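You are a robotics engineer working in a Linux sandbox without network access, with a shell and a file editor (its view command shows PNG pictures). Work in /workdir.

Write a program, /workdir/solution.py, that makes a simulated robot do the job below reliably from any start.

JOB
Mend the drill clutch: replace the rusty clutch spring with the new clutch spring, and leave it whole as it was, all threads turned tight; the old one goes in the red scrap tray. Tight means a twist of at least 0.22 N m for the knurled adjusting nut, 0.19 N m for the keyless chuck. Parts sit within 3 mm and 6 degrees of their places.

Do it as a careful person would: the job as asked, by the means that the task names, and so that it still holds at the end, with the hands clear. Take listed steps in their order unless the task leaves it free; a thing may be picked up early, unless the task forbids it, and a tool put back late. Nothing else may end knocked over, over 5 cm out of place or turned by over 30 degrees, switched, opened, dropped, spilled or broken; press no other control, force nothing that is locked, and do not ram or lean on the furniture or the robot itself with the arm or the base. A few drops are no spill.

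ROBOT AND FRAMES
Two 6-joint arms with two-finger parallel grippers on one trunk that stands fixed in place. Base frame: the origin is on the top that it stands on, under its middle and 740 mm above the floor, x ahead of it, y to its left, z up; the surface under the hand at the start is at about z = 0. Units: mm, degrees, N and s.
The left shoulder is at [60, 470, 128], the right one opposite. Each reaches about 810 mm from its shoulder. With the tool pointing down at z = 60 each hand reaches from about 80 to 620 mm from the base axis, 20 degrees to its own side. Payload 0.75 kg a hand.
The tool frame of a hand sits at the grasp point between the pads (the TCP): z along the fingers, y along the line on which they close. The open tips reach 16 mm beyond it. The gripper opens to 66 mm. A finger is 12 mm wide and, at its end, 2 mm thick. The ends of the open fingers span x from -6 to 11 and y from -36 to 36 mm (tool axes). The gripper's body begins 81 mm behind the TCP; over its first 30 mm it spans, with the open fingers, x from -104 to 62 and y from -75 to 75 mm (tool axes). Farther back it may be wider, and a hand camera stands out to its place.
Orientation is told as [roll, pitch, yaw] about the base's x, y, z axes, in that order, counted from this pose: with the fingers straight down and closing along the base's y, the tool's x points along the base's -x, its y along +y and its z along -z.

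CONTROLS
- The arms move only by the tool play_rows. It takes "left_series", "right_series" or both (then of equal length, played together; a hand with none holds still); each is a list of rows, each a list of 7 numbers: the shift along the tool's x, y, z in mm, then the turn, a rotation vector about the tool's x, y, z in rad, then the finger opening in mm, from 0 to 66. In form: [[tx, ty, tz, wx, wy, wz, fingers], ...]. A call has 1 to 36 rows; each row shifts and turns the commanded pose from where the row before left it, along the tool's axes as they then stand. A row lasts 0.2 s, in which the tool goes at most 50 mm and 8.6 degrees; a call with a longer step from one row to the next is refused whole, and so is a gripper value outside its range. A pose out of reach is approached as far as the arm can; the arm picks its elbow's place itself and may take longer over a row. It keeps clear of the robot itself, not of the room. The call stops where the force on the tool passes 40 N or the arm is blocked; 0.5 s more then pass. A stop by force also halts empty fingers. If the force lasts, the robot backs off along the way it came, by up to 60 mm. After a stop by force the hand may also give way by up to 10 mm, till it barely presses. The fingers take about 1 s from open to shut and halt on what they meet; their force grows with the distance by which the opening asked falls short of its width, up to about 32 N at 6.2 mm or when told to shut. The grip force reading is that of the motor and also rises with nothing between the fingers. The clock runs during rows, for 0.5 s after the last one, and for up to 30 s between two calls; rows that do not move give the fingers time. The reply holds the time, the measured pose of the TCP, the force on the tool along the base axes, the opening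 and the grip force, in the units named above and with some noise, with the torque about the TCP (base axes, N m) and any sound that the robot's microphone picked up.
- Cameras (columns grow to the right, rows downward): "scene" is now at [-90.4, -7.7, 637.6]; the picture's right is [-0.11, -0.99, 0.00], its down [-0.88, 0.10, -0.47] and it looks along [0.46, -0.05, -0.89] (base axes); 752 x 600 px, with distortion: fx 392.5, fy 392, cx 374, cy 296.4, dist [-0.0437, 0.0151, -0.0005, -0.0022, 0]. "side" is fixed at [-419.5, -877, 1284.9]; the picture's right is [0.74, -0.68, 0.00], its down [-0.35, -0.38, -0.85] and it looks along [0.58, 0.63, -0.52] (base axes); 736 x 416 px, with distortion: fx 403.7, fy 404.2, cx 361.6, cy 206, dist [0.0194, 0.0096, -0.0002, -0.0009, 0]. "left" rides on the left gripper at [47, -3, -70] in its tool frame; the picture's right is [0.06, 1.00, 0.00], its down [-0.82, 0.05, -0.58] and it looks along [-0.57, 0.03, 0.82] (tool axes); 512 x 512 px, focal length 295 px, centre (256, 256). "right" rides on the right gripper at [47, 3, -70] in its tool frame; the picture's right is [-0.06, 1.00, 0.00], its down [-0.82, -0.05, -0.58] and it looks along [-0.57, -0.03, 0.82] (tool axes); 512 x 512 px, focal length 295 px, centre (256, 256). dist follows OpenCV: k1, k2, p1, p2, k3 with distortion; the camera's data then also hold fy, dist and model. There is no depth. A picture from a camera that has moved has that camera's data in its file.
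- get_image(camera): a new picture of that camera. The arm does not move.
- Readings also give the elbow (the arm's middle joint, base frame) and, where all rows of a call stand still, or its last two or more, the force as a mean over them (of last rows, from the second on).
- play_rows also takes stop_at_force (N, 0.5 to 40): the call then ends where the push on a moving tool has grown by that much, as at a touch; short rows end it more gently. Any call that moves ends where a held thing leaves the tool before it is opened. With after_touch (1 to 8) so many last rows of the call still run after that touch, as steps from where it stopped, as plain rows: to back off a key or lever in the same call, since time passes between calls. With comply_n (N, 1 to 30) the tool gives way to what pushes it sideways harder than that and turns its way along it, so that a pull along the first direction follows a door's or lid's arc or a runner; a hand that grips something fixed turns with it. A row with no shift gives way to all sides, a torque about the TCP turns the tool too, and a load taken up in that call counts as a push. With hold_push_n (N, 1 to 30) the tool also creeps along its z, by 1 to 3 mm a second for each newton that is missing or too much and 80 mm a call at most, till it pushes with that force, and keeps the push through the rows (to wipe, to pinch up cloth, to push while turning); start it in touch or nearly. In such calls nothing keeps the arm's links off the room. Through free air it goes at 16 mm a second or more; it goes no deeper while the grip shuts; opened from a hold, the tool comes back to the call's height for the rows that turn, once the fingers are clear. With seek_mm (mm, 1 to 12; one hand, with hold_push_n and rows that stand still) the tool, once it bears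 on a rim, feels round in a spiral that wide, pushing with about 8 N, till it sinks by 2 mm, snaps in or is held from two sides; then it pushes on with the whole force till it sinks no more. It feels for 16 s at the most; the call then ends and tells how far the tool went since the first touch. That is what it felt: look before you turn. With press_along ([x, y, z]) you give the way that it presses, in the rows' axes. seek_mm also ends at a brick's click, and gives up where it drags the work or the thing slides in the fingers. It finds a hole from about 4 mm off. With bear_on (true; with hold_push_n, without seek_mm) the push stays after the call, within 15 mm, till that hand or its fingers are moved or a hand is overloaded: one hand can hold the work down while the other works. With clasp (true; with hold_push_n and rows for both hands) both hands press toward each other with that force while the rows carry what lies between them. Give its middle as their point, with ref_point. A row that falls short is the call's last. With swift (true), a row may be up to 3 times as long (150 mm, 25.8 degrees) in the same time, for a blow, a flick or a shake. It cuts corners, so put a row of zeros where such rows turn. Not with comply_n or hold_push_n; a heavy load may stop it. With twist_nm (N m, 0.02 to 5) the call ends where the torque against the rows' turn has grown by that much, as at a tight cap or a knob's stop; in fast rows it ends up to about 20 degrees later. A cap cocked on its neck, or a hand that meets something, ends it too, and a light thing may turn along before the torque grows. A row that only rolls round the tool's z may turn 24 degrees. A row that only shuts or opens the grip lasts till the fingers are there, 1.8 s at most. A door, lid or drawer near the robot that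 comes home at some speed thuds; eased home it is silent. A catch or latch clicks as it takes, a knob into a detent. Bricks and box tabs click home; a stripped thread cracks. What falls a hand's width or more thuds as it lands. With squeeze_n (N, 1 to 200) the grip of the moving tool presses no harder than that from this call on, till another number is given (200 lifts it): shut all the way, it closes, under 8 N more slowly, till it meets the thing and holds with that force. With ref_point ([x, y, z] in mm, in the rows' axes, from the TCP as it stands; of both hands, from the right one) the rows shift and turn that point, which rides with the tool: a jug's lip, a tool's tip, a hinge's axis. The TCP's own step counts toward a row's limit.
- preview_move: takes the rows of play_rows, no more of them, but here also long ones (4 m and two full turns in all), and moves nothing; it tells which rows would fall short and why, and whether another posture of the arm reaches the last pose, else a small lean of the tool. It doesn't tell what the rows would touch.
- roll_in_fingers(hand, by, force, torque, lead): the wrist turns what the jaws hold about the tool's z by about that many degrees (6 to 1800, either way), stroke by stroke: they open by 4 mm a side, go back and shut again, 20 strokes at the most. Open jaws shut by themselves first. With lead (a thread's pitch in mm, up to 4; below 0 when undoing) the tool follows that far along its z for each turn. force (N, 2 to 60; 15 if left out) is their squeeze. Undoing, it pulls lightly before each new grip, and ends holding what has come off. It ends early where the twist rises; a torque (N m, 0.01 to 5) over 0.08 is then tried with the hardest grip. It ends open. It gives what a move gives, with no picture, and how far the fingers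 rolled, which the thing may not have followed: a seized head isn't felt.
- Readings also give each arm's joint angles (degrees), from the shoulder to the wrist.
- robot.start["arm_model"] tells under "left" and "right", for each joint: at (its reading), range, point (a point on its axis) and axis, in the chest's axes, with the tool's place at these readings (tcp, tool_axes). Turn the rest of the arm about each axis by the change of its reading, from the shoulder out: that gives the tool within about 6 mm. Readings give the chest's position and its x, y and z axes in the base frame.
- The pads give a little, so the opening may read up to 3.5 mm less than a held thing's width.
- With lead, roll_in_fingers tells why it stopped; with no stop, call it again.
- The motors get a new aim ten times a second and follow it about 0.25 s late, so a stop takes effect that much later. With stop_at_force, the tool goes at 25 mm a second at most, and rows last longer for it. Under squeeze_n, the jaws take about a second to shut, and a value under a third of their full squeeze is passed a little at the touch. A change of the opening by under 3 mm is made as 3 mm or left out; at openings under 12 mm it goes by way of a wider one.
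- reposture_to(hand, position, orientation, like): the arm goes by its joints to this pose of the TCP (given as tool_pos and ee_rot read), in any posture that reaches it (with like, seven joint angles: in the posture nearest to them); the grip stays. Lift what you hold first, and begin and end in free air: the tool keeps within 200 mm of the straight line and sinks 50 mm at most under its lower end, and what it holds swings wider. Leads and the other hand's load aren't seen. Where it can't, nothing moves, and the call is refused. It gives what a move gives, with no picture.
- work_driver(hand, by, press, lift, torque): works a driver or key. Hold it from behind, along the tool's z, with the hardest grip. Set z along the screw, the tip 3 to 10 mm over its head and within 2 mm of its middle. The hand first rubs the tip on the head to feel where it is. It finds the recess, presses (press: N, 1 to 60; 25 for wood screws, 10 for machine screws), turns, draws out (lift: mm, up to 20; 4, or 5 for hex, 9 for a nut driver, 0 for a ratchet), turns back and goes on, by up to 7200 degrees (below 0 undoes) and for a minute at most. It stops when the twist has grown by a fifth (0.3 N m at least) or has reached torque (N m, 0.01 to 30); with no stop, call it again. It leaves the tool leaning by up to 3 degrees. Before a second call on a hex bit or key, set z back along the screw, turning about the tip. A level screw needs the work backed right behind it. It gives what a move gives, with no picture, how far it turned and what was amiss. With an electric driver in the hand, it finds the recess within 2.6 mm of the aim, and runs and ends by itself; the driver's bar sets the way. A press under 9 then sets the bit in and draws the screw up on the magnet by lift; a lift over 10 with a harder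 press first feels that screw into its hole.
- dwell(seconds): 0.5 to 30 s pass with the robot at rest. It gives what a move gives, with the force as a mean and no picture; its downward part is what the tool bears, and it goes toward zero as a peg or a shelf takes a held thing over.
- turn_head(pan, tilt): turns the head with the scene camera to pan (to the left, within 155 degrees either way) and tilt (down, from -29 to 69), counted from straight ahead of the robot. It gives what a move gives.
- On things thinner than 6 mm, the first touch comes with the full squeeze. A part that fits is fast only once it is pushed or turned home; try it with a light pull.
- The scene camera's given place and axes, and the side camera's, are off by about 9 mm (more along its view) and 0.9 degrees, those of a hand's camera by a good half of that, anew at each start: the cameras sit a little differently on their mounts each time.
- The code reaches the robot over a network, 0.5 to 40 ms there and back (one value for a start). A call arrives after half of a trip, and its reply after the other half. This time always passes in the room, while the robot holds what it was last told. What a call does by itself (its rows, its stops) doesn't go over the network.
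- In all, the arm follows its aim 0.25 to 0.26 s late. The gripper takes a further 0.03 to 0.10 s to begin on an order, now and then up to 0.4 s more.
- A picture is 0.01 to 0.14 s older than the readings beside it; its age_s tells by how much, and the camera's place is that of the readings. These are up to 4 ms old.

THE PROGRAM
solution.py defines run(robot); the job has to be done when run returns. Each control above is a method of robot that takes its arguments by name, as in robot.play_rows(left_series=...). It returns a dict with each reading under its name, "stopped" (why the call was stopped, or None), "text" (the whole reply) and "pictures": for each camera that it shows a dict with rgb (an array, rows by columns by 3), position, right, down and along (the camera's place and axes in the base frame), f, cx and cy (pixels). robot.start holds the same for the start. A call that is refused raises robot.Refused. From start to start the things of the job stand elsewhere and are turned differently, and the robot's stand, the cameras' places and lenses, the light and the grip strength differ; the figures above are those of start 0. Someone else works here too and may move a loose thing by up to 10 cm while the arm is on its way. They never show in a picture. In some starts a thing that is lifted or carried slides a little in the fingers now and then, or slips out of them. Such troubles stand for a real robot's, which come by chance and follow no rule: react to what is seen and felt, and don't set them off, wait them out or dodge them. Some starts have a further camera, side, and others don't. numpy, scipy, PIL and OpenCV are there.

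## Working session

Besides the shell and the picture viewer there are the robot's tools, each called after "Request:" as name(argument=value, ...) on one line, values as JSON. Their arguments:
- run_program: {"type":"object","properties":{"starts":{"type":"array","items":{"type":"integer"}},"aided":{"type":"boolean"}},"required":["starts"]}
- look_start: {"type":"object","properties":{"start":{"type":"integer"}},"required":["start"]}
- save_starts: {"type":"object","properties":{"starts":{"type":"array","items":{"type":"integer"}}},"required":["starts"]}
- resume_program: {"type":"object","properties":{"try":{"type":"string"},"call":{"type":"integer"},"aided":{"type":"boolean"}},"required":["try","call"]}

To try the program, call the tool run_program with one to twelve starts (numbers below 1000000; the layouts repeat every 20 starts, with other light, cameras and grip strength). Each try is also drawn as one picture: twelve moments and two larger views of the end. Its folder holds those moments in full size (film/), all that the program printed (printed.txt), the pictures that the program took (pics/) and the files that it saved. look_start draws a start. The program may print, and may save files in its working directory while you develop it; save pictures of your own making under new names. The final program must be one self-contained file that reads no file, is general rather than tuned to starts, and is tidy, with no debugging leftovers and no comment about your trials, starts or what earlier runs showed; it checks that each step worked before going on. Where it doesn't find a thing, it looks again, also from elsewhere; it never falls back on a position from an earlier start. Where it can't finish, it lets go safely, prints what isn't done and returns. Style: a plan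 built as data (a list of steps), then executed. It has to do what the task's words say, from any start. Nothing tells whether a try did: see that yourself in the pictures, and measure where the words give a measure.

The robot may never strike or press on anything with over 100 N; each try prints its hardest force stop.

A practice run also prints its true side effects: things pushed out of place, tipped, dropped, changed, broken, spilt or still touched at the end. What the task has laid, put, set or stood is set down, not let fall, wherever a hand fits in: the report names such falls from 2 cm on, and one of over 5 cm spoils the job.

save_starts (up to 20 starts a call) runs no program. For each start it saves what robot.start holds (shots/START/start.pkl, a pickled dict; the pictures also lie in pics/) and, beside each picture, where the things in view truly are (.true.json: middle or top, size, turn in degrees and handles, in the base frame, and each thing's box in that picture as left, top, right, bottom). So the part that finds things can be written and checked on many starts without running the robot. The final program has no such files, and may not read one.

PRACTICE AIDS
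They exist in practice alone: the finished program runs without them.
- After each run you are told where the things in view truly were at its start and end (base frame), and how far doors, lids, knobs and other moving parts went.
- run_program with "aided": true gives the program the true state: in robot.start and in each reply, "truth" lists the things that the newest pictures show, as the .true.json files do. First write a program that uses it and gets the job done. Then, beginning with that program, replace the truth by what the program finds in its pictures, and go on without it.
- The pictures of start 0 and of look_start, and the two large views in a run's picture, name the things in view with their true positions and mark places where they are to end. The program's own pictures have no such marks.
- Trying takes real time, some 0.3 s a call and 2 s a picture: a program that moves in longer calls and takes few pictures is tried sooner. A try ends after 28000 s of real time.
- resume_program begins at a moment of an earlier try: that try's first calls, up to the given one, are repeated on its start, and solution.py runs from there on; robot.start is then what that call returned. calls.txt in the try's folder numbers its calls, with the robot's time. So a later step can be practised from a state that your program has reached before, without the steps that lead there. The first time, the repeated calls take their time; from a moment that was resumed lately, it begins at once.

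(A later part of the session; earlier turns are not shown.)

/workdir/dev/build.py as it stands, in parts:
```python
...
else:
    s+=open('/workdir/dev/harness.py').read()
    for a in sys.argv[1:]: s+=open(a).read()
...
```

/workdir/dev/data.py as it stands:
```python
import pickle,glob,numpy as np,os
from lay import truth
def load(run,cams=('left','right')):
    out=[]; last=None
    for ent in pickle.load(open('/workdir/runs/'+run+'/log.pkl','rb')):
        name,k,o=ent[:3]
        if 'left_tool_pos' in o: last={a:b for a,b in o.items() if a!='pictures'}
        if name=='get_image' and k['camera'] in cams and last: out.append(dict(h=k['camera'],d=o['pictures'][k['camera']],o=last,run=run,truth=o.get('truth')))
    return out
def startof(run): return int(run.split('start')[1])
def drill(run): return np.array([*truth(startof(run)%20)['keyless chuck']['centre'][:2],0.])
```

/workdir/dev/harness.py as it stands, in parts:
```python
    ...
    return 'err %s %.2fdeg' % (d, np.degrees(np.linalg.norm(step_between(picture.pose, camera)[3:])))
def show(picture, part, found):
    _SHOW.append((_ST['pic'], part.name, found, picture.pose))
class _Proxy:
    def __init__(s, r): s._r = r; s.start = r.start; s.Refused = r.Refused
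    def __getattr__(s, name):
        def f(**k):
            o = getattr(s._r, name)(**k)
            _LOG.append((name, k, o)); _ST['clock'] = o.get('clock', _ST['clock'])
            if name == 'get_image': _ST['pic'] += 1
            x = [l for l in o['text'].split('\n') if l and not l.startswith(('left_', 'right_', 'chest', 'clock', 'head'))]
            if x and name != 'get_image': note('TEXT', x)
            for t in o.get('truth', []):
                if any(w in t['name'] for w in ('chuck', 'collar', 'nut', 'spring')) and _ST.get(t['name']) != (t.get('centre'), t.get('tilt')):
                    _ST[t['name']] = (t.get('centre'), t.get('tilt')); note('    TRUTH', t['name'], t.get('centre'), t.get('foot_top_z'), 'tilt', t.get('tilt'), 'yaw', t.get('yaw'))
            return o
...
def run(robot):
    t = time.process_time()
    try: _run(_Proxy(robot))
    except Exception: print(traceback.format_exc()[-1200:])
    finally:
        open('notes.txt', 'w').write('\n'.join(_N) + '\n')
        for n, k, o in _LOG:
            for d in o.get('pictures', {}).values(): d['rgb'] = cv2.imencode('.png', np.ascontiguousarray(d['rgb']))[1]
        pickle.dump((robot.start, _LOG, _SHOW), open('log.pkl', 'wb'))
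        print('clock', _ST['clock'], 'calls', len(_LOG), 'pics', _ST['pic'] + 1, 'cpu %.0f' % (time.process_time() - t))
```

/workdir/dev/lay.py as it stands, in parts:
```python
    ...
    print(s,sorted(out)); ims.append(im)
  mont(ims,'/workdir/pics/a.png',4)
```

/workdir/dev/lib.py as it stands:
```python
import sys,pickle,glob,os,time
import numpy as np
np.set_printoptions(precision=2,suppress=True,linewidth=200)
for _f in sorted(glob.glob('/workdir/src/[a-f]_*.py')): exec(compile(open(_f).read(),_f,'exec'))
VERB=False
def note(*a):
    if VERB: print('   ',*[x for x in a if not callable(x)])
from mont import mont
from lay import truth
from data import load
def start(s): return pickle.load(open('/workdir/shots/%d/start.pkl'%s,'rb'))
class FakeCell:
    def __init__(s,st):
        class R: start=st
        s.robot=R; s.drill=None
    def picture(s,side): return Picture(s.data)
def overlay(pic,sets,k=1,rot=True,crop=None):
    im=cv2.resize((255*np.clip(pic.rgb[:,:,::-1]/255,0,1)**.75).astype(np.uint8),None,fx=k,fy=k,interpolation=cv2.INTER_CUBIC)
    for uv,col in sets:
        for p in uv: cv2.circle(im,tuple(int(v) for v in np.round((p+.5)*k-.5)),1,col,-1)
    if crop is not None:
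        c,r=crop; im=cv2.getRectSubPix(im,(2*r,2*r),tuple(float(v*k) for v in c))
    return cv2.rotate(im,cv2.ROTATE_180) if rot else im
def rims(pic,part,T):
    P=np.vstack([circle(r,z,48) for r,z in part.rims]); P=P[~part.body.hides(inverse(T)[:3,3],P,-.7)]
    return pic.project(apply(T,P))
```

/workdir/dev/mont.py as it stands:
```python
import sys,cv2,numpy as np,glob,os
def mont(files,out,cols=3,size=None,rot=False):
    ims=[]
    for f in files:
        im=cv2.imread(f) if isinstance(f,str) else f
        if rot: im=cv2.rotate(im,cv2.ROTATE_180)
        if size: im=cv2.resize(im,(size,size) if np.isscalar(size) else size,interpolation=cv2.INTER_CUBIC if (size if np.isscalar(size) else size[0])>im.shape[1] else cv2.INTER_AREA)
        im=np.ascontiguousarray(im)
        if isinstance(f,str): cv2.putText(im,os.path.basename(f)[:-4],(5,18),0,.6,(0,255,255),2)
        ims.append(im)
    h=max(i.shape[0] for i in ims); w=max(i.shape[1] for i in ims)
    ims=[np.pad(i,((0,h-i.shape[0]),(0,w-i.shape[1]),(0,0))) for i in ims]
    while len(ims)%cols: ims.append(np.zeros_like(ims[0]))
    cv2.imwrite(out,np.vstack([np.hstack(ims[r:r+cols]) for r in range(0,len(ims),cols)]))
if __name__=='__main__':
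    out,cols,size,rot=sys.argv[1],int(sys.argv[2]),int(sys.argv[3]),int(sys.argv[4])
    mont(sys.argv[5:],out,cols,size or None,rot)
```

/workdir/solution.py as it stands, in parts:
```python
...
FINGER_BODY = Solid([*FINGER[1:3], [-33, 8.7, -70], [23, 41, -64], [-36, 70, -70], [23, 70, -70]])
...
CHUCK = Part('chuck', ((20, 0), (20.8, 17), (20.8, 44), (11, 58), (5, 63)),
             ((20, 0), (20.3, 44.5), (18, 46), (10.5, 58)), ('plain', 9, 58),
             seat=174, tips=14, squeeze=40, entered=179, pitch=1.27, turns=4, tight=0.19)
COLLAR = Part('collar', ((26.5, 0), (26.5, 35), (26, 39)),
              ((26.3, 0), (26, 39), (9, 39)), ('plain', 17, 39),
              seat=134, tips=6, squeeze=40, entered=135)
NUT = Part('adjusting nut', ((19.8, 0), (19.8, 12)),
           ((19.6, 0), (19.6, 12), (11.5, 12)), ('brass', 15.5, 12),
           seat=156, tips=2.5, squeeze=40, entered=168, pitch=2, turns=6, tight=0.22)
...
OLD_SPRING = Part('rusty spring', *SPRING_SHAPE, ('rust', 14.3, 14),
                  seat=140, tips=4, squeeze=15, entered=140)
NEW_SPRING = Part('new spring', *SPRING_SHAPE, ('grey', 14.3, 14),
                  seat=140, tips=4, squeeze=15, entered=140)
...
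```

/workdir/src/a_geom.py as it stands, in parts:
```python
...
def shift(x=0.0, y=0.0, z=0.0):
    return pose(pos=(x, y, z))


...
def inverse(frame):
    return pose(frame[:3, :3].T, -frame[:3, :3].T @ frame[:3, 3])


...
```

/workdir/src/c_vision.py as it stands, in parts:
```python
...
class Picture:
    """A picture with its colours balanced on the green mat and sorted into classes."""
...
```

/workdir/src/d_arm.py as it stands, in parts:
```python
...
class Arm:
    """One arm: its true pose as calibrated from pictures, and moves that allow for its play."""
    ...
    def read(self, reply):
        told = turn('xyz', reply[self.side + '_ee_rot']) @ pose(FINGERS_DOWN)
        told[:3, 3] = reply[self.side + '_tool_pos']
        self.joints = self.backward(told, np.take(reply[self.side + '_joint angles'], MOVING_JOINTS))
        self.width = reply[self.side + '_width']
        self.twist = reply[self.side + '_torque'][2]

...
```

View /workdir/runs/021_start2/film.png

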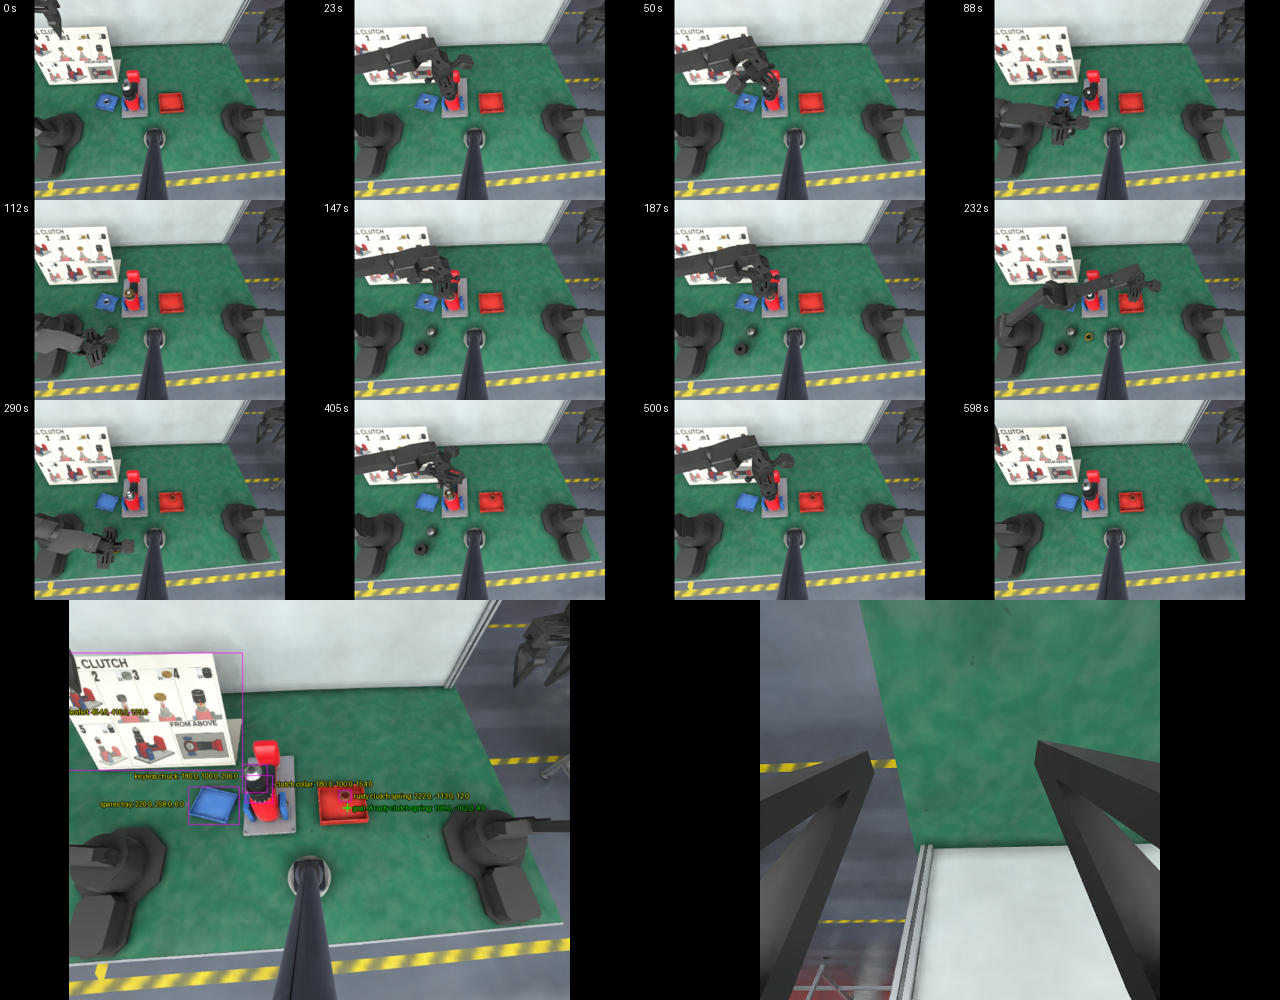

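```bash
cd /workdir; sed -i "s/'clock', 'head'))\]/'clock', 'head', 'left joints', 'right joints'))]/" dev/harness.py
cat > dev/n.sh <<'E'
#!/bin/bash
# n.sh run from to [exclude-regex]
awk -v a=${2:-0} -v b=${3:-99999} '$1>=a && $1<=b' /workdir/runs/$1/notes.txt | grep -v "joints allow.*\]\"\]$" | grep -v -E "${4:-XXXX}" | sed -E 's/ +/ /g; s/\[ /[/g; s/ \]/]/g; s/"(left|right) joints allow[^"]*",? ?//' | cut -c1-${W:-170}
E
chmod +x dev/n.sh; dev/n.sh 021_start2 269 312 "drill [0-9]"; echo ...; dev/n.sh 021_start2 312 600 "drill [0-9]| move | fingers |roll left 160|tray"
```

```text
 269.7 c169 p29 move left 11 [14.6 189.7 201.9] miss [1. -0.1 -1.1] [0.2 -0.2 -0. 0. -0.1 -0.2]
 269.7 c170 p30 spot adjusting nut 1.00 [10. 133.5 2.]
 269.7 c170 p30 match adjusting nut 0.77 [10. 133.5 0.] [10. 133.5 0.]
 269.7 c170 p30 tray scrap tray 0.85 [188.3 -88.] 0.00
 269.7 c170 p30 tray spares tray 0.80 [163.1 278.4] 60.00
 269.7 c170 p30 best grip [10. 133.5 2.5] 75 9.08
 274.0 c171 p30 TRUTH knurled adjusting nut [4.0, 147.0, 7.0] [0.0, 14.0] tilt 2 yaw -125.00
 274.0 c171 p30 move left 17 [14.4 129.9 39.2] miss [1.5 -2.6 2.2] [0.4 -0.4 1.1 -0.2 -1. 0.1]
 274.0 c172 p31 match adjusting nut 0.67 [10. 133.5 0.] [5.5 137. 0.]
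 275.1 c173 p31 TRUTH knurled adjusting nut [-33.0, 190.0, 6.0] [0.0, 12.0] tilt 0 yaw -128.00
 275.1 c173 p31 fingers 59.60 59.30 [14.6 130.8 38.1]
 275.8 c174 p31 move left 1 [8.2 133.8 25.2] miss [-0.1 -2.2 3.2] [-0.1 -0.1 0.9 0.1 -1. -0.5]
 276.6 c175 p31 move left 1 [9.7 136.1 22.7] miss [1.4 0.1 0.7] [0.5 -0. 0.2 -0.4 -0.4 0.1]
 277.5 c176 p31 move left 2 [10. 137.6 3.3] miss [1.7 1.6 -1.2] [0.3 0.2 -0.5 -0. 0.5 0.1]
 277.5 c177 p32 match adjusting nut 0.05 [5.5 137. 0.] [-0.1 133.8 0.6]
 277.5 c177 p32 MISHAP the adjusting nut is no longer where it was
 278.4 c178 p32 fingers 66.00 66.00 [10.1 138. 3.]
 279.1 c179 p32 fingers 66.00 66.00 [10.2 138.1 2.8]
 283.3 c180 p32 move left 18 [10.5 194.1 201.8] miss [0.3 0.3 -1.2] [-0. -0.1 -0.2 0.1 0.1 -0.3]
 283.3 c181 p33 spot adjusting nut 1.00 [-45.5 191. 2.]
 283.3 c181 p33 match adjusting nut 0.79 [-45.5 191. 0.] [-47.4 191. 0.]
 283.3 c181 p33 tray scrap tray 0.85 [186.8 -89.] 5.00
 283.3 c181 p33 tray spares tray 0.77 [157.1 269.4] 70.00
 283.3 c181 p33 best grip [-47.4 191. 2.5] 15 8.80
 286.2 c182 p33 move left 10 [-49.6 192. 35.4] miss [-2.1 3.9 -1.6] [-0.6 0.4 -0.9 -0. 0.6 -0.7]
 286.2 c183 p34 match adjusting nut 0.67 [-47.4 191. 0.] [-47.7 192.5 0.]
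 287.2 c184 p34 fingers 59.60 59.30 [-49.5 192.7 34.]
 288.1 c185 p34 move left 1 [-47.6 193.2 20.6] miss [0.2 3.6 -1.4] [-0.1 0.4 -0.9 -0.2 0.5 0.2]
 288.9 c186 p34 move left 1 [-46.5 191.3 21.6] miss [1.3 1.7 -0.4] [0.1 0.1 -0.2 0.1 -0.1 -0.2]
 289.6 c187 p34 move left 1 [-48.1 189.8 21.4] miss [-0.3 0.2 -0.6] [-0. 0.1 -0.3 -0.1 0.4 0.1]
 290.6 c188 p34 move left 2 [-47.7 190. 5.2] miss [0.1 0.4 0.7] [-0.1 0.3 -0.2 0.1 0. -0.1]
 290.6 c189 p35 match adjusting nut 0.67 [-47.7 192.5 0.] [-47.3 191.7 -2.3]
 291.4 c190 p35 move left 1 [-46.7 190.4 0.4] miss [0.6 1.6 0.2] [0. 0.1 -0.1 0. -0.4 0.1]
 292.2 c191 p35 move left 1 [-47.8 188. -0.] miss [-0.4 -0.8 -0.2] [-0. -0.1 0. -0. 0.2 -0.1]
 293.4 c192 p35 TRUTH knurled adjusting nut [-32.0, 189.0, 6.0] [0.0, 12.0] tilt 0 yaw -128.00
 293.4 c192 p35 fingers 0 38.50 [-47. 187.6 0.1]
 294.7 c193 p35 TRUTH knurled adjusting nut [-31.0, 188.0, 32.0] [26.0, 38.0] tilt 0 yaw -128.00
 294.7 c193 p35 move left 4 [-45.8 190.3 23.7] miss [1.1 -1.4 1.] [0.3 -0.1 0.4 -0.1 -0.4 0.4]
 294.7 c194 p36 hold adjusting nut 0.65 [3.9 -0. 18.5] change [0.2 -0. 0.] -0.73
 298.5 c195 p36 TRUTH knurled adjusting nut [183.0, 99.0, 204.0] [197.0, 210.0] tilt 1 yaw -106.00
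 298.5 c195 p36 move left 15 [172.9 112. 195.7] miss [2.9 -1. -1.3] [0.3 -0.5 0.4 0. -0.1 -0.]
 298.5 c196 p37 hold adjusting nut 0.62 [3.9 -0. 18.6] change [-0. -0. -0.1] 0.00
 299.4 c197 p37 TRUTH knurled adjusting nut [181.0, 100.0, 197.0] [190.0, 203.0] tilt 1 yaw -106.00
 299.4 c197 p37 move left 1 [171.2 112.8 188.6] miss [1.2 -0.2 -2.4] [0.2 -0.3 -0.1 -0.1 0.2 0.3]
 300.1 c198 p37 TRUTH knurled adjusting nut [181.0, 100.0, 198.0] [192.0, 205.0] tilt 1 yaw -106.00
 300.1 c198 p37 move left 1 [170.8 113.3 190.3] miss [0.8 0.3 -0.7] [-0. -0. -0.1 0.2 0.1 -0.]
 300.8 c199 p37 TRUTH knurled adjusting nut [180.0, 99.0, 200.0] [194.0, 206.0] tilt 0 yaw -106.00
 300.8 c199 p37 move left 1 [170.1 112.3 191.8] miss [0.1 -0.7 0.8] [-0.1 -0. 0.2 0. 0. 0.]
 301.6 c200 p37 TRUTH knurled adjusting nut [180.0, 99.0, 200.0] [194.0, 206.0] tilt 1 yaw -106.00
 301.6 c200 p37 move left 1 [170. 112.4 191.9] miss [-0. -0.6 0.9] [0. -0. 0.2 -0.1 -0.1 -0.1]
 301.6 c201 p38 hold adjusting nut 0.61 [3.4 -0.2 19.2] change [0.5 -0.2 -0.6] -1.33
 302.6 c202 p38 TRUTH knurled adjusting nut [180.0, 100.0, 201.0] [194.0, 208.0] tilt 2 yaw -106.00
 302.6 c202 p38 move left 1 [170.3 112.6 191.7] miss [0.3 -0.4 0.7] [-0. -0.2 0.4 0.1 -0.3 -0.1]
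 304.3 c203 p38 TRUTH knurled adjusting nut [180.0, 100.0, 175.0] [168.0, 182.0] tilt 2 yaw -106.00
 304.3 c203 p38 move left 6 [170. 112.7 166.3] miss [-0. -0.3 -0.7] [-0. -0. -0.1 0. 0.2 -0.]
 305.1 c204 p38 TRUTH knurled adjusting nut [180.0, 100.0, 177.0] [170.0, 183.0] tilt 2 yaw -106.00
 305.1 c204 p38 move left 1 [170.1 112.3 167.7] miss [0.1 -0.4 1.4] [-0. -0. 0.3 0. -0.3 -0.2]
 306.2 c205 p38 TRUTH knurled adjusting nut [180.0, 100.0, 174.0] [168.0, 180.0] tilt 0 yaw -106.00
 306.2 c205 p38 fingers 59.60 59.50 [171.5 108.5 171.]
 306.2 c206 p39 match adjusting nut 0.63 [170. 113. 168.] [170.2 112.7 166.1]
 306.2 c206 p39 ===== screw the nut tight
 307.1 c207 p39 fingers 59.60 59.50 [171.6 108. 171.]
 307.8 c208 p39 move left 1 [170.7 110.4 171.5] miss [0.3 -1.6 1.] [-0. -0.2 0.4 -0. -0.1 0.]
 307.8 c209 p40 match adjusting nut 0.61 [170. 113. 168.] [169.8 113.6 167.]
 308.7 c210 p40 move left 1 [170.5 111.1 171.1] miss [0.1 -1. 0.6] [-0. -0.1 0.2 -0. -0. 0.]
 309.4 c211 p40 move left 1 [170.1 112.4 170.5] miss [-0.3 0.3 0.] [-0. 0. -0. -0. -0. -0.3]
 310.2 c212 p40 fingers 59.60 59.50 [170. 112.7 170.3]
...
 319.0 c216 p40 TRUTH knurled adjusting nut [180.0, 100.0, 172.0] [166.0, 178.0] tilt 0 yaw -64.00
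 319.0 c216 p40 roll left -160.00 -159.30 [169.2 113.8 169.4] [-0. 0.1 -0.1 -0.1 0.1 -0.7] w 38.50 T 0.09
 330.2 c221 p40 TRUTH knurled adjusting nut [180.0, 100.0, 170.0] [164.0, 176.0] tilt 0 yaw -23.00
 330.2 c221 p40 roll left -160.00 -158.90 [169.3 113.5 166.1] [-0.1 -0.2 0.1 -0. -0.1 -1.1] w 38.70 T 0.13
 341.7 c227 p40 TRUTH knurled adjusting nut [180.0, 100.0, 169.0] [163.0, 175.0] tilt 0 yaw 18.00
 341.7 c227 p40 roll left -160.00 -159.10 [170.4 112.9 165.6] [0. -0.1 0.2 0. 0.1 -0.9] w 38.70 T -0.02
 352.6 c231 p40 TRUTH knurled adjusting nut [180.0, 100.0, 167.0] [161.0, 173.0] tilt 0 yaw 59.00
 352.6 c231 p40 roll left -160.00 -159.10 [170.1 112.8 163.5] [0. -0.1 0.1 0. -0.1 -0.9] w 38.50 T 0.06
 363.1 c235 p40 TRUTH knurled adjusting nut [180.0, 100.0, 165.0] [159.0, 171.0] tilt 0 yaw 100.00
 363.1 c235 p40 roll left -160.00 -158.80 [170.2 112.8 161.5] [0. -0.1 0.1 0.1 -0. -1.2] w 38.50 T 0.12
 374.0 c239 p40 TRUTH knurled adjusting nut [180.0, 100.0, 163.0] [157.0, 169.0] tilt 0 yaw 141.00
 374.0 c239 p40 roll left -160.00 -159.20 [170.4 112.7 160.] [0.1 -0.1 0.1 0. 0. -0.8] w 38.50 T 0.02
 384.9 c243 p40 TRUTH knurled adjusting nut [180.0, 100.0, 162.0] [156.0, 168.0] tilt 0 yaw -122.00
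 384.9 c243 p40 roll left -160.00 -156.00 [180.6 104.2 159.1] [0.8 -0.2 0.3 0.3 2.8 -4.] w 32.50 T 0.69
 393.9 c248 p40 TEXT ['stops so far: 1, the hardest at 40 N', 'stopped in row 9 (left hand): the force on the tool passed its limit at 40 N (the readings are from after t
 393.9 c248 p40 roll left -160.00 57.30 [196.5 110.5 159.7] [0. 0. 0. 0. 0. 0.] w 20.50 T 0.02 stopped in row 9 (left hand): the force on the tool passed its limit at 40 
 394.6 c249 p40 TEXT ['stops so far: 1, the hardest at 40 N']
 394.6 c249 p40 tighten 56.90 0.07 0.00
 395.4 c250 p40 TEXT ['stops so far: 1, the hardest at 40 N']
 395.4 c250 p40 tighten 56.00 0.05 0.00
 396.1 c251 p40 TEXT ['stops so far: 1, the hardest at 40 N']
 396.1 c251 p40 tighten 54.70 0.11 0.00
 396.8 c252 p40 TEXT ['stops so far: 1, the hardest at 40 N']
 396.8 c252 p40 tighten 53.70 0.09 0.00
 397.5 c253 p40 TEXT ['stops so far: 1, the hardest at 40 N']
 397.5 c253 p40 tighten 52.80 0.07 0.00
 398.2 c254 p40 TEXT ['stops so far: 1, the hardest at 40 N']
 398.2 c254 p40 tighten 51.90 0.06 0.00
 398.9 c255 p40 TEXT ['stops so far: 1, the hardest at 40 N']
 398.9 c255 p40 tighten 50.70 0.07 0.00
 399.6 c256 p40 TEXT ['stops so far: 1, the hardest at 40 N']
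 399.6 c256 p40 tighten 49.50 0.12 0.00
 400.4 c257 p40 TEXT ['stops so far: 1, the hardest at 40 N']
 400.4 c257 p40 tighten 48.50 0.10 0.00
 401.1 c258 p40 TEXT ['stops so far: 1, the hardest at 40 N']
 401.1 c258 p40 tighten 47.30 0.09 0.00
 401.8 c259 p40 TEXT ['stops so far: 1, the hardest at 40 N']
 401.8 c259 p40 tighten 46.70 0.11 0.00
 402.5 c260 p40 TEXT ['stops so far: 1, the hardest at 40 N']
 402.5 c260 p40 tighten 45.50 0.05 0.00
 403.2 c261 p40 TEXT ['stops so far: 1, the hardest at 40 N']
 403.2 c261 p40 tighten 44.50 0.08 0.00
 403.9 c262 p40 TEXT ['stops so far: 1, the hardest at 40 N']
 403.9 c262 p40 tighten 43.60 0.08 0.00
 404.6 c263 p40 TEXT ['stops so far: 1, the hardest at 40 N']
 404.6 c263 p40 tighten 42.60 0.10 0.00
 405.4 c264 p40 TEXT ['stops so far: 1, the hardest at 40 N']
 405.4 c264 p40 tighten 41.80 0.09 0.00
 406.1 c265 p40 TEXT ['stops so far: 1, the hardest at 40 N']
 406.1 c265 p40 tighten 41.10 0.20 0.00
 406.8 c266 p40 TEXT ['stops so far: 1, the hardest at 40 N']
 406.8 c266 p40 tighten 39.70 0.11 0.00
 407.5 c267 p40 TEXT ['stops so far: 1, the hardest at 40 N']
 407.5 c267 p40 tighten 38.80 0.15 0.00
 408.3 c268 p40 TEXT ['stops so far: 1, the hardest at 40 N']
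 408.3 c268 p40 tighten 37.30 0.08 0.00
 409.0 c269 p40 TEXT ['stops so far: 1, the hardest at 40 N']
 409.0 c269 p40 tighten 36.70 0.10 0.00
 409.7 c270 p40 TEXT ['stops so far: 1, the hardest at 40 N']
 409.7 c270 p40 tighten 35.90 0.16 0.00
 410.5 c271 p40 TEXT ['stops so far: 1, the hardest at 40 N']
 410.5 c271 p40 tighten 34.70 0.13 0.00
 411.2 c272 p40 TEXT ['stops so far: 1, the hardest at 40 N']
 411.2 c272 p40 tighten 34.00 0.12 0.00
 412.0 c273 p40 TEXT ['stops so far: 1, the hardest at 40 N']
 412.0 c273 p40 tighten 33.10 0.19 0.00
 412.7 c274 p40 TEXT ['stops so far: 1, the hardest at 40 N']
 412.7 c274 p40 tighten 31.70 0.16 0.00
 413.6 c275 p40 TEXT ['stops so far: 1, the hardest at 40 N']
 413.6 c275 p40 tighten 30.50 0.08 0.00
 414.3 c276 p40 TEXT ['stops so far: 1, the hardest at 40 N']
 414.3 c276 p40 tighten 29.50 0.12 0.00
 415.1 c277 p40 TEXT ['stops so far: 1, the hardest at 40 N']
 415.1 c277 p40 tighten 28.90 0.12 0.00
 415.8 c278 p40 TEXT ['stops so far: 1, the hardest at 40 N']
 415.8 c278 p40 tighten 28.00 0.11 0.00
 417.3 c279 p40 TEXT ['stops so far: 1, the hardest at 40 N']
 418.0 c280 p40 TEXT ['stops so far: 1, the hardest at 40 N']
 420.2 c281 p40 TEXT ['stops so far: 1, the hardest at 40 N']
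 420.9 c282 p40 TEXT ['stops so far: 1, the hardest at 40 N']
 421.6 c283 p40 TEXT ['stops so far: 1, the hardest at 40 N']
 422.7 c284 p40 TEXT ['stops so far: 1, the hardest at 40 N']
 423.9 c285 p40 TEXT ['stops so far: 1, the hardest at 40 N', 'stopped in row 4 (left hand): the torque grew by the amount asked; the commanded pose is now the measured o
 423.9 c285 p40 roll left -160.00 141.60 [169.9 111.7 156.8] [0. 0. 0. 0. 0. 0.] w 38.70 T -0.57 stopped in row 4 (left hand): the torque grew by the amount asked; the co
 424.6 c286 p40 TEXT ['stops so far: 1, the hardest at 40 N']
 424.6 c286 p40 tighten 142.20 -0.39 38.50
 425.4 c287 p40 TEXT ['stops so far: 1, the hardest at 40 N']
 425.4 c287 p40 tighten 142.20 -0.27 38.50
 426.1 c288 p40 TEXT ['stops so far: 1, the hardest at 40 N']
 426.1 c288 p40 tighten 142.30 -0.06 38.50
 426.8 c289 p40 TEXT ['stops so far: 1, the hardest at 40 N']
 426.8 c289 p40 tighten 142.30 0.08 38.50
 427.5 c290 p40 TEXT ['stops so far: 1, the hardest at 40 N']
 427.5 c290 p40 tighten 142.10 0.25 38.50
 428.2 c291 p40 TEXT ['stops so far: 1, the hardest at 40 N']
 428.2 c291 p40 tighten 141.40 0.24 38.50
 428.9 c292 p40 TEXT ['stops so far: 1, the hardest at 40 N']
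 428.9 c292 p40 tighten 140.40 0.30 38.50
 429.6 c293 p40 TEXT ['stops so far: 1, the hardest at 40 N']
 429.6 c293 p40 tighten 139.60 0.33 38.50
 430.4 c294 p40 TEXT ['stops so far: 1, the hardest at 40 N']
 430.4 c294 p40 tighten 138.90 0.35 38.50
 431.1 c295 p40 TEXT ['stops so far: 1, the hardest at 40 N']
 431.1 c295 p40 tighten 138.10 0.41 38.50
 431.8 c296 p40 TEXT ['stops so far: 1, the hardest at 40 N']
 431.8 c296 p40 tighten 137.50 0.41 38.50
 432.7 c297 p40 TEXT ['stops so far: 1, the hardest at 40 N']
 433.4 c298 p40 TEXT ['stops so far: 1, the hardest at 40 N']
 435.5 c299 p40 TEXT ['stops so far: 1, the hardest at 40 N']
 435.5 c299 p40 roll left 0 0.70 [169.8 113.5 157.] [-0. -0. -0. 0. -0.2 -0.7] w 59.30 T 0.01
 435.5 c300 p41 match adjusting nut 0.56 [170. 113. 156.] [170.2 112.7 153.5]
 435.5 c300 p41 ===== put the collar on
 436.7 c301 p41 TEXT ['stops so far: 1, the hardest at 40 N']
 439.8 c302 p41 TEXT ['stops so far: 1, the hardest at 40 N']
 439.8 c303 p42 spot collar 1.00 [-48.3 249.3 2.]
 439.8 c303 p42 match collar 0.63 [-48.3 249.3 0.] [-47.7 251.2 -0.]
 439.8 c303 p42 best grip [-47.7 251.2 6.] 90 23.85
 444.3 c304 p42 TEXT ['stops so far: 1, the hardest at 40 N']
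 444.3 c305 p43 match collar 0.55 [-47.7 251.2 -0.] [-48.9 251.6 0.]
 445.2 c306 p43 TEXT ['stops so far: 1, the hardest at 40 N']
 445.9 c307 p43 TEXT ['stops so far: 1, the hardest at 40 N']
 446.6 c308 p43 TEXT ['stops so far: 1, the hardest at 40 N']
 448.4 c309 p43 TEXT ['stops so far: 1, the hardest at 40 N']
 448.4 c310 p44 match collar 0.57 [-48.9 251.6 0.] [-48.2 251.4 -1.9]
 449.2 c311 p44 TEXT ['stops so far: 1, the hardest at 40 N']
 450.9 c312 p44 TEXT ['stops so far: 1, the hardest at 40 N']
 450.9 c312 p44 TRUTH clutch collar [-30.0, 250.0, 20.0] [0.0, 39.0] tilt 0 yaw -87.00
 452.2 c313 p44 TEXT ['stops so far: 1, the hardest at 40 N']
 452.2 c313 p44 TRUTH clutch collar [-30.0, 250.0, 43.0] [23.0, 63.0] tilt 0 yaw -87.00
 452.2 c314 p45 hold collar 0.55 [2.7 0.1 21.7] change [0. 0.1 -0.] 0.62
 456.4 c315 p45 TEXT ['stops so far: 1, the hardest at 40 N']
 456.4 c315 p45 TRUTH clutch collar [181.0, 102.0, 218.0] [198.0, 238.0] tilt 0 yaw -90.00
 456.4 c316 p46 hold collar 0.62 [2.7 -0. 21.7] change [-0. -0. -0.] -0.00
 457.4 c317 p46 TEXT ['stops so far: 1, the hardest at 40 N']
 457.4 c317 p46 TRUTH clutch collar [180.0, 101.0, 211.0] [191.0, 231.0] tilt 1 yaw -90.00
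 458.2 c318 p46 TEXT ['stops so far: 1, the hardest at 40 N']
 458.2 c318 p46 TRUTH clutch collar [180.0, 100.0, 216.0] [196.0, 236.0] tilt 1 yaw -90.00
 458.9 c319 p46 TEXT ['stops so far: 1, the hardest at 40 N']
 458.9 c319 p46 TRUTH clutch collar [181.0, 100.0, 211.0] [191.0, 231.0] tilt 1 yaw -90.00
 459.6 c320 p46 TEXT ['stops so far: 1, the hardest at 40 N']
 459.6 c320 p46 TRUTH clutch collar [179.0, 100.0, 211.0] [191.0, 231.0] tilt 1 yaw -90.00
 459.6 c321 p47 hold collar 0.63 [2.7 0.1 21.7] change [0. 0.1 -0.] -0.00
 460.6 c322 p47 TEXT ['stops so far: 1, the hardest at 40 N']
 460.6 c322 p47 TRUTH clutch collar [179.0, 100.0, 212.0] [192.0, 232.0] tilt 1 yaw -90.00
 463.8 c323 p47 TEXT ['stops so far: 1, the hardest at 40 N']
 463.8 c323 p47 TRUTH clutch collar [180.0, 100.0, 155.0] [135.0, 175.0] tilt 0 yaw -90.00
 464.5 c324 p47 TEXT ['stops so far: 1, the hardest at 40 N']
 465.4 c325 p47 TEXT ['stops so far: 1, the hardest at 40 N']
 465.4 c326 p48 match collar 0.57 [170. 113. 135.] [170.4 112.8 134.]
 465.4 c326 p48 ===== press the collar home
 466.3 c327 p48 TEXT ['stops so far: 1, the hardest at 40 N']
 468.2 c328 p48 TEXT ['stops so far: 1, the hardest at 40 N']
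 468.2 c329 p49 match collar 0.53 [170. 113. 135.] [170.3 112.6 133.4]
 470.0 c330 p49 TEXT ['stops so far: 1, the hardest at 40 N']
 470.8 c331 p49 TEXT ['stops so far: 1, the hardest at 40 N']
 471.5 c332 p49 TEXT ['stops so far: 1, the hardest at 40 N']
 472.2 c333 p49 TEXT ['stops so far: 1, the hardest at 40 N']
 472.9 c334 p49 TEXT ['stops so far: 1, the hardest at 40 N']
 473.6 c335 p49 TEXT ['stops so far: 1, the hardest at 40 N']
 474.4 c336 p49 TEXT ['heard: snap', 'stops so far: 1, the hardest at 40 N']
 474.4 c336 p49 TRUTH clutch collar [180.0, 100.0, 154.0] [134.0, 173.0] tilt 0 yaw -91.00
 475.1 c337 p49 TEXT ['stops so far: 1, the hardest at 40 N']
 476.0 c338 p49 TEXT ['stops so far: 1, the hardest at 40 N']
 476.0 c338 p49 ===== put the chuck on
 476.7 c339 p49 TEXT ['stops so far: 1, the hardest at 40 N']
 479.6 c340 p49 TEXT ['stops so far: 1, the hardest at 40 N']
 479.6 c341 p50 spot chuck 1.00 [30.9 219.5 2.]
 479.6 c341 p50 match chuck 0.56 [30.9 219.5 0.] [30.3 215.2 0.]
 479.6 c341 p50 best grip [30.3 215.2 14.] 0 inf
 482.0 c342 p50 TEXT ['stops so far: 1, the hardest at 40 N']
 482.0 c343 p51 match chuck 0.51 [30.3 215.2 0.] [30.7 215.2 0.]
 482.9 c344 p51 TEXT ['stops so far: 1, the hardest at 40 N']
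 483.6 c345 p51 TEXT ['stops so far: 1, the hardest at 40 N']
 484.3 c346 p51 TEXT ['stops so far: 1, the hardest at 40 N']
 486.3 c347 p51 TEXT ['stops so far: 1, the hardest at 40 N']
 486.3 c348 p52 match chuck 0.45 [30.7 215.2 0.] [30.5 215.7 -0.3]
 487.2 c349 p52 TEXT ['stops so far: 1, the hardest at 40 N']
 487.9 c350 p52 TEXT ['stops so far: 1, the hardest at 40 N']
 489.5 c351 p52 TEXT ['stops so far: 1, the hardest at 40 N']
 490.8 c352 p52 TEXT ['stops so far: 1, the hardest at 40 N']
 490.8 c352 p52 TRUTH keyless chuck [45.0, 209.0, 56.0] [25.0, 88.0] tilt 0 yaw -117.00
 490.8 c353 p53 hold chuck 0.51 [1.7 -0. 30.2] change [1.7 -0. 0.1] -2.00
 494.5 c354 p53 TEXT ['stops so far: 1, the hardest at 40 N']
 494.5 c354 p53 TRUTH keyless chuck [182.0, 100.0, 226.0] [194.0, 259.0] tilt 2 yaw -96.00
 494.5 c355 p54 hold chuck 0.49 [2.3 -0. 30.2] change [-0.6 -0. -0.] 0.67
 495.6 c356 p54 TEXT ['stops so far: 1, the hardest at 40 N']
 495.6 c356 p54 TRUTH keyless chuck [181.0, 99.0, 218.0] [186.0, 250.0] tilt 2 yaw -95.00
 496.3 c357 p54 TEXT ['stops so far: 1, the hardest at 40 N']
 496.3 c357 p54 TRUTH keyless chuck [181.0, 99.0, 221.0] [189.0, 253.0] tilt 1 yaw -96.00
 497.0 c358 p54 TEXT ['stops so far: 1, the hardest at 40 N']
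 497.0 c358 p54 TRUTH keyless chuck [180.0, 98.0, 223.0] [191.0, 255.0] tilt 1 yaw -96.00
 497.0 c359 p55 hold chuck 0.50 [2.3 -0. 30.2] change [0. -0. -0.] 0.00
 498.7 c360 p55 TEXT ['stops so far: 1, the hardest at 40 N']
 498.7 c360 p55 TRUTH keyless chuck [180.0, 100.0, 211.0] [179.0, 242.0] tilt 0 yaw -96.00
 499.4 c361 p55 TEXT ['stops so far: 1, the hardest at 40 N']
 500.3 c362 p55 TEXT ['stops so far: 1, the hardest at 40 N']
 500.3 c363 p56 match chuck 0.47 [170. 113. 179.] [169.3 114.2 178.6]
 500.3 c363 p56 ===== screw the chuck tight
 501.2 c364 p56 TEXT ['stops so far: 1, the hardest at 40 N']
 501.9 c365 p56 TEXT ['stops so far: 1, the hardest at 40 N']
 501.9 c366 p57 match chuck 0.46 [170. 113. 179.] [169.3 114.2 178.6]
 502.8 c367 p57 TEXT ['stops so far: 1, the hardest at 40 N']
 503.5 c368 p57 TEXT ['stops so far: 1, the hardest at 40 N']
 504.3 c369 p57 TEXT ['stops so far: 1, the hardest at 40 N']
 506.6 c370 p57 TEXT ['stops so far: 1, the hardest at 40 N']
 507.3 c371 p57 TEXT ['stops so far: 1, the hardest at 40 N']
 508.4 c372 p57 TEXT ['stops so far: 1, the hardest at 40 N']
 512.3 c373 p57 TEXT ['stops so far: 1, the hardest at 40 N']
 512.3 c373 p57 TRUTH keyless chuck [180.0, 100.0, 210.0] [178.0, 241.0] tilt 0 yaw -55.00
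 512.3 c373 p57 roll left -160.00 -159.00 [169.6 113.5 193.2] [0.1 0.1 0.1 -0.3 0.1 -1.] w 40.80 T -0.03
 513.5 c374 p57 TEXT ['stops so far: 1, the hardest at 40 N']
 517.4 c375 p57 TEXT ['stops so far: 1, the hardest at 40 N']
 519.0 c376 p57 TEXT ['stops so far: 1, the hardest at 40 N']
 523.3 c377 p57 TEXT ['stops so far: 1, the hardest at 40 N']
 523.3 c377 p57 TRUTH keyless chuck [180.0, 100.0, 209.0] [177.0, 240.0] tilt 0 yaw -13.00
 523.3 c377 p57 roll left -160.00 -159.00 [169.9 113.1 192.1] [0.1 0.2 0. -0.1 -0. -1.] w 40.60 T 0.00
 524.2 c378 p57 TEXT ['stops so far: 1, the hardest at 40 N']
 528.3 c379 p57 TEXT ['stops so far: 1, the hardest at 40 N']
 530.0 c380 p57 TEXT ['stops so far: 1, the hardest at 40 N']
 533.9 c381 p57 TEXT ['stops so far: 1, the hardest at 40 N']
 533.9 c381 p57 TRUTH keyless chuck [180.0, 100.0, 207.0] [176.0, 239.0] tilt 0 yaw 28.00
 533.9 c381 p57 roll left -160.00 -159.00 [169.2 113.8 190.3] [-0. 0.1 -0. -0. -0.2 -1.] w 40.80 T 0.08
 534.8 c382 p57 TEXT ['stops so far: 1, the hardest at 40 N']
 538.7 c383 p57 TEXT ['stops so far: 1, the hardest at 40 N']
 540.3 c384 p57 TEXT ['stops so far: 1, the hardest at 40 N']
 542.8 c385 p57 TEXT ['stops so far: 1, the hardest at 40 N', 'stopped in row 6 (left hand): the torque grew by the amount asked; the commanded pose is now the measured o
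 542.8 c385 p57 roll left -160.00 96.90 [170.3 113. 189.6] [0. 0. 0. 0. 0. 0.] w 41.10 T -0.05 stopped in row 6 (left hand): the torque grew by the amount asked; the comm
 543.5 c386 p57 TEXT ['stops so far: 1, the hardest at 40 N']
 543.5 c386 p57 tighten 96.90 0.08 41.10
 544.2 c387 p57 TEXT ['stops so far: 1, the hardest at 40 N']
 544.2 c387 p57 tighten 95.70 0.14 41.10
 545.0 c388 p57 TEXT ['stops so far: 1, the hardest at 40 N']
 545.0 c388 p57 tighten 94.80 0.12 41.10
 545.7 c389 p57 TEXT ['stops so far: 1, the hardest at 40 N']
 545.7 c389 p57 tighten 93.80 0.12 41.10
 546.4 c390 p57 TEXT ['stops so far: 1, the hardest at 40 N']
 546.4 c390 p57 tighten 92.90 0.12 41.10
 547.1 c391 p57 TEXT ['stops so far: 1, the hardest at 40 N']
 547.1 c391 p57 tighten 91.60 0.07 41.10
 547.8 c392 p57 TEXT ['stops so far: 1, the hardest at 40 N']
 547.8 c392 p57 tighten 90.80 0.03 41.10
 548.5 c393 p57 TEXT ['stops so far: 1, the hardest at 40 N']
 548.5 c393 p57 tighten 89.60 0.06 41.10
 549.2 c394 p57 TEXT ['stops so far: 1, the hardest at 40 N']
 549.2 c394 p57 tighten 88.90 0.07 41.10
 550.0 c395 p57 TEXT ['stops so far: 1, the hardest at 40 N']
 550.0 c395 p57 tighten 87.90 0.10 41.10
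 550.7 c396 p57 TEXT ['stops so far: 1, the hardest at 40 N']
 550.7 c396 p57 tighten 86.70 0.09 41.10
 551.4 c397 p57 TEXT ['stops so far: 1, the hardest at 40 N']
 551.4 c397 p57 tighten 85.70 0.08 41.10
 552.1 c398 p57 TEXT ['stops so far: 1, the hardest at 40 N']
 552.1 c398 p57 tighten 84.80 0.10 41.10
 552.8 c399 p57 TEXT ['stops so far: 1, the hardest at 40 N']
 552.8 c399 p57 tighten 83.80 0.11 41.10
 553.5 c400 p57 TEXT ['stops so far: 1, the hardest at 40 N']
 553.5 c400 p57 tighten 82.60 0.13 41.10
 554.2 c401 p57 TEXT ['stops so far: 1, the hardest at 40 N']
 554.2 c401 p57 tighten 82.00 0.13 41.10
 555.0 c402 p57 TEXT ['stops so far: 1, the hardest at 40 N']
 555.0 c402 p57 tighten 80.70 0.10 41.10
 555.7 c403 p57 TEXT ['stops so far: 1, the hardest at 40 N']
 555.7 c403 p57 tighten 80.00 0.09 41.10
 556.4 c404 p57 TEXT ['stops so far: 1, the hardest at 40 N']
 556.4 c404 p57 tighten 78.80 0.11 41.10
 557.1 c405 p57 TEXT ['stops so far: 1, the hardest at 40 N']
 557.1 c405 p57 tighten 77.50 0.16 41.10
 557.8 c406 p57 TEXT ['stops so far: 1, the hardest at 40 N']
 557.8 c406 p57 tighten 76.80 0.11 41.10
 558.5 c407 p57 TEXT ['stops so far: 1, the hardest at 40 N']
 558.5 c407 p57 tighten 75.80 0.09 41.10
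 559.3 c408 p57 TEXT ['stops so far: 1, the hardest at 40 N']
 559.3 c408 p57 tighten 74.70 0.06 41.10
 560.0 c409 p57 TEXT ['stops so far: 1, the hardest at 40 N']
 560.0 c409 p57 tighten 73.50 0.09 41.10
 560.7 c410 p57 TEXT ['stops so far: 1, the hardest at 40 N']
 560.7 c410 p57 tighten 72.80 0.12 41.10
 561.4 c411 p57 TEXT ['stops so far: 1, the hardest at 40 N']
 561.4 c411 p57 tighten 71.70 0.08 41.10
 562.1 c412 p57 TEXT ['stops so far: 1, the hardest at 40 N']
 562.1 c412 p57 tighten 70.70 0.13 41.10
 562.8 c413 p57 TEXT ['stops so far: 1, the hardest at 40 N']
 562.8 c413 p57 tighten 69.60 0.13 41.10
 563.5 c414 p57 TEXT ['stops so far: 1, the hardest at 40 N']
 563.5 c414 p57 tighten 68.80 0.08 41.10
 564.3 c415 p57 TEXT ['stops so far: 1, the hardest at 40 N']
 564.3 c415 p57 tighten 67.70 0.07 41.10
 565.2 c416 p57 TEXT ['stops so far: 1, the hardest at 40 N']
 565.9 c417 p57 TEXT ['stops so far: 1, the hardest at 40 N']
 567.6 c418 p57 TEXT ['stops so far: 1, the hardest at 40 N']
 569.2 c419 p57 TEXT ['stops so far: 1, the hardest at 40 N']
 574.4 c420 p57 TEXT ['stops so far: 1, the hardest at 40 N']
 574.4 c420 p57 TRUTH keyless chuck [180.0, 100.0, 206.0] [175.0, 238.0] tilt 0 yaw -23.00
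 574.4 c420 p57 roll left -160.00 -159.20 [169.9 113.3 188.6] [0. 0.1 0. -0. -0.1 -0.8] w 41.10 T 0.06
 575.3 c421 p57 TEXT ['stops so far: 1, the hardest at 40 N']
 579.2 c422 p57 TEXT ['stops so far: 1, the hardest at 40 N']
 580.8 c423 p57 TEXT ['stops so far: 1, the hardest at 40 N']
 585.4 c424 p57 TEXT ['stops so far: 1, the hardest at 40 N', 'stopped in row 14 (left hand): the torque grew by the amount asked; the commanded pose is now the measured 
 585.4 c424 p57 roll left -160.00 -66.40 [171.7 114.9 187.5] [0. 0. 0. 0. 0. 0.] w 40.60 T -0.26 stopped in row 14 (left hand): the torque grew by the amount asked; the c
 586.1 c425 p57 TEXT ['stops so far: 1, the hardest at 40 N']
 586.1 c425 p57 tighten -66.40 -0.16 40.60
 586.8 c426 p57 TEXT ['stops so far: 1, the hardest at 40 N']
 586.8 c426 p57 tighten -66.40 0.02 40.60
 587.5 c427 p57 TEXT ['stops so far: 1, the hardest at 40 N']
 587.5 c427 p57 tighten -66.40 0.21 40.60
 588.2 c428 p57 TEXT ['stops so far: 1, the hardest at 40 N']
 588.2 c428 p57 tighten -66.60 0.28 40.60
 589.0 c429 p57 TEXT ['stops so far: 1, the hardest at 40 N']
 589.0 c429 p57 tighten -67.50 0.34 40.60
 589.7 c430 p57 TEXT ['stops so far: 1, the hardest at 40 N']
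 589.7 c430 p57 tighten -68.50 0.34 40.60
 590.4 c431 p57 TEXT ['stops so far: 1, the hardest at 40 N']
 590.4 c431 p57 tighten -69.40 0.37 40.60
 591.3 c432 p57 TEXT ['stops so far: 1, the hardest at 40 N']
 592.0 c433 p57 TEXT ['stops so far: 1, the hardest at 40 N']
 593.5 c434 p57 TEXT ['stops so far: 1, the hardest at 40 N']
 593.5 c434 p57 roll left 0 -0.10 [171.8 115.4 187.2] [0. 0. -0.1 -0. -0.1 0.1] w 61.60 T 0.06
 593.5 c435 p58 match chuck 0.49 [170. 113. 174.] [169.8 114.5 173.7]
 593.5 c435 p58 ===== clear the hands
 598.1 c436 p58 TEXT ['stops so far: 1, the hardest at 40 N']
```

```bash
cd /workdir; sed -i "s/'left joints', 'right joints'))\]/'left joints', 'right joints', 'stops so far'))]/" dev/harness.py
python3 - <<'E'
f='/workdir/dev/harness.py'; s=open(f).read()
s=s.replace("def show(picture, part, found):\n    _SHOW.append((_ST['pic'], part.name, found, picture.pose))\n","""def show(picture, part, found):
    _SHOW.append((_ST['pic'], part.name, found, picture.pose))
_POSES = {}; _look = Arm.look
def _look2(self):
    p = _look(self); c = self.cell; _ST['cell'] = c
    _POSES[_ST['pic']] = dict(pose=p.pose, side=self.side, mount=self.mount, width=self.width, drill=c.drill, part=self.part and self.part.name, hold=self.hold, places={t.name: v for t, v in c.places.items()}, call=len(_LOG))
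    return p
Arm.look = _look2
""").replace("pickle.dump((robot.start, _LOG, _SHOW)","pickle.dump((robot.start, _LOG, _SHOW, _POSES, _ST['cell'].bare if 'cell' in _ST else None)")
open(f,'w').write(s)
E
cat >> dev/lib.py <<'E'
class Run:
    def __init__(s,name):
        s.name=name; d=pickle.load(open('/workdir/runs/%s/log.pkl'%name,'rb')); s.start,s.log,s.show=d[:3]; s.poses=d[3] if len(d)>3 else {}; s.bare=d[4] if len(d)>4 else None
        s.pics=[(i,o['pictures'][k['camera']]) for i,(n,k,o) in enumerate(s.log) if n=='get_image']
    def data(s,p):
        d=dict(s.pics[p][1]); d['rgb']=cv2.imdecode(d['rgb'],1); return d
    def truth(s,p): return {t['name']:t for t in s.log[s.pics[p][0]][2].get('truth',[])}
    def picture(s,p):
        pic=Picture(s.data(p)); m=s.poses.get(p)
        if m:
            pic.pose=m['pose']; view=inverse(m['mount'])
            pic.blockers=[(FINGER_BODY, view@np.diag([1,k,1,1])@shift(y=m['width']/2)) for k in(1,-1)]
        return pic
PARTS={p.name:p for p in(CHUCK,COLLAR,NUT,OLD_SPRING,NEW_SPRING)}
E
cat > dev/v.py <<'E'
from lib import *
# v.py cols run p p ... [run p ...]
ims=[]
for a in sys.argv[2:]:
    if 'start' in a: R=Run(a); continue
    p=int(a); pic=R.picture(p)
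    sets=[(rims(pic,PARTS[n],T),(255,0,255)) for q,n,T,_ in R.show if q==p][-1:]
    im=np.ascontiguousarray(overlay(pic,sets,rot=pic.distortion is None)); cv2.putText(im,R.name[:3]+'_'+R.name[9:]+':'+a,(5,18),0,.6,(0,255,255),2); ims.append(im)
mont(ims,'/workdir/pics/a.png',int(sys.argv[1]))
E
cd dev; python3 v.py 4 021_start2 0 1 2 3 4 20 21 22
```

```text
(no output)
```

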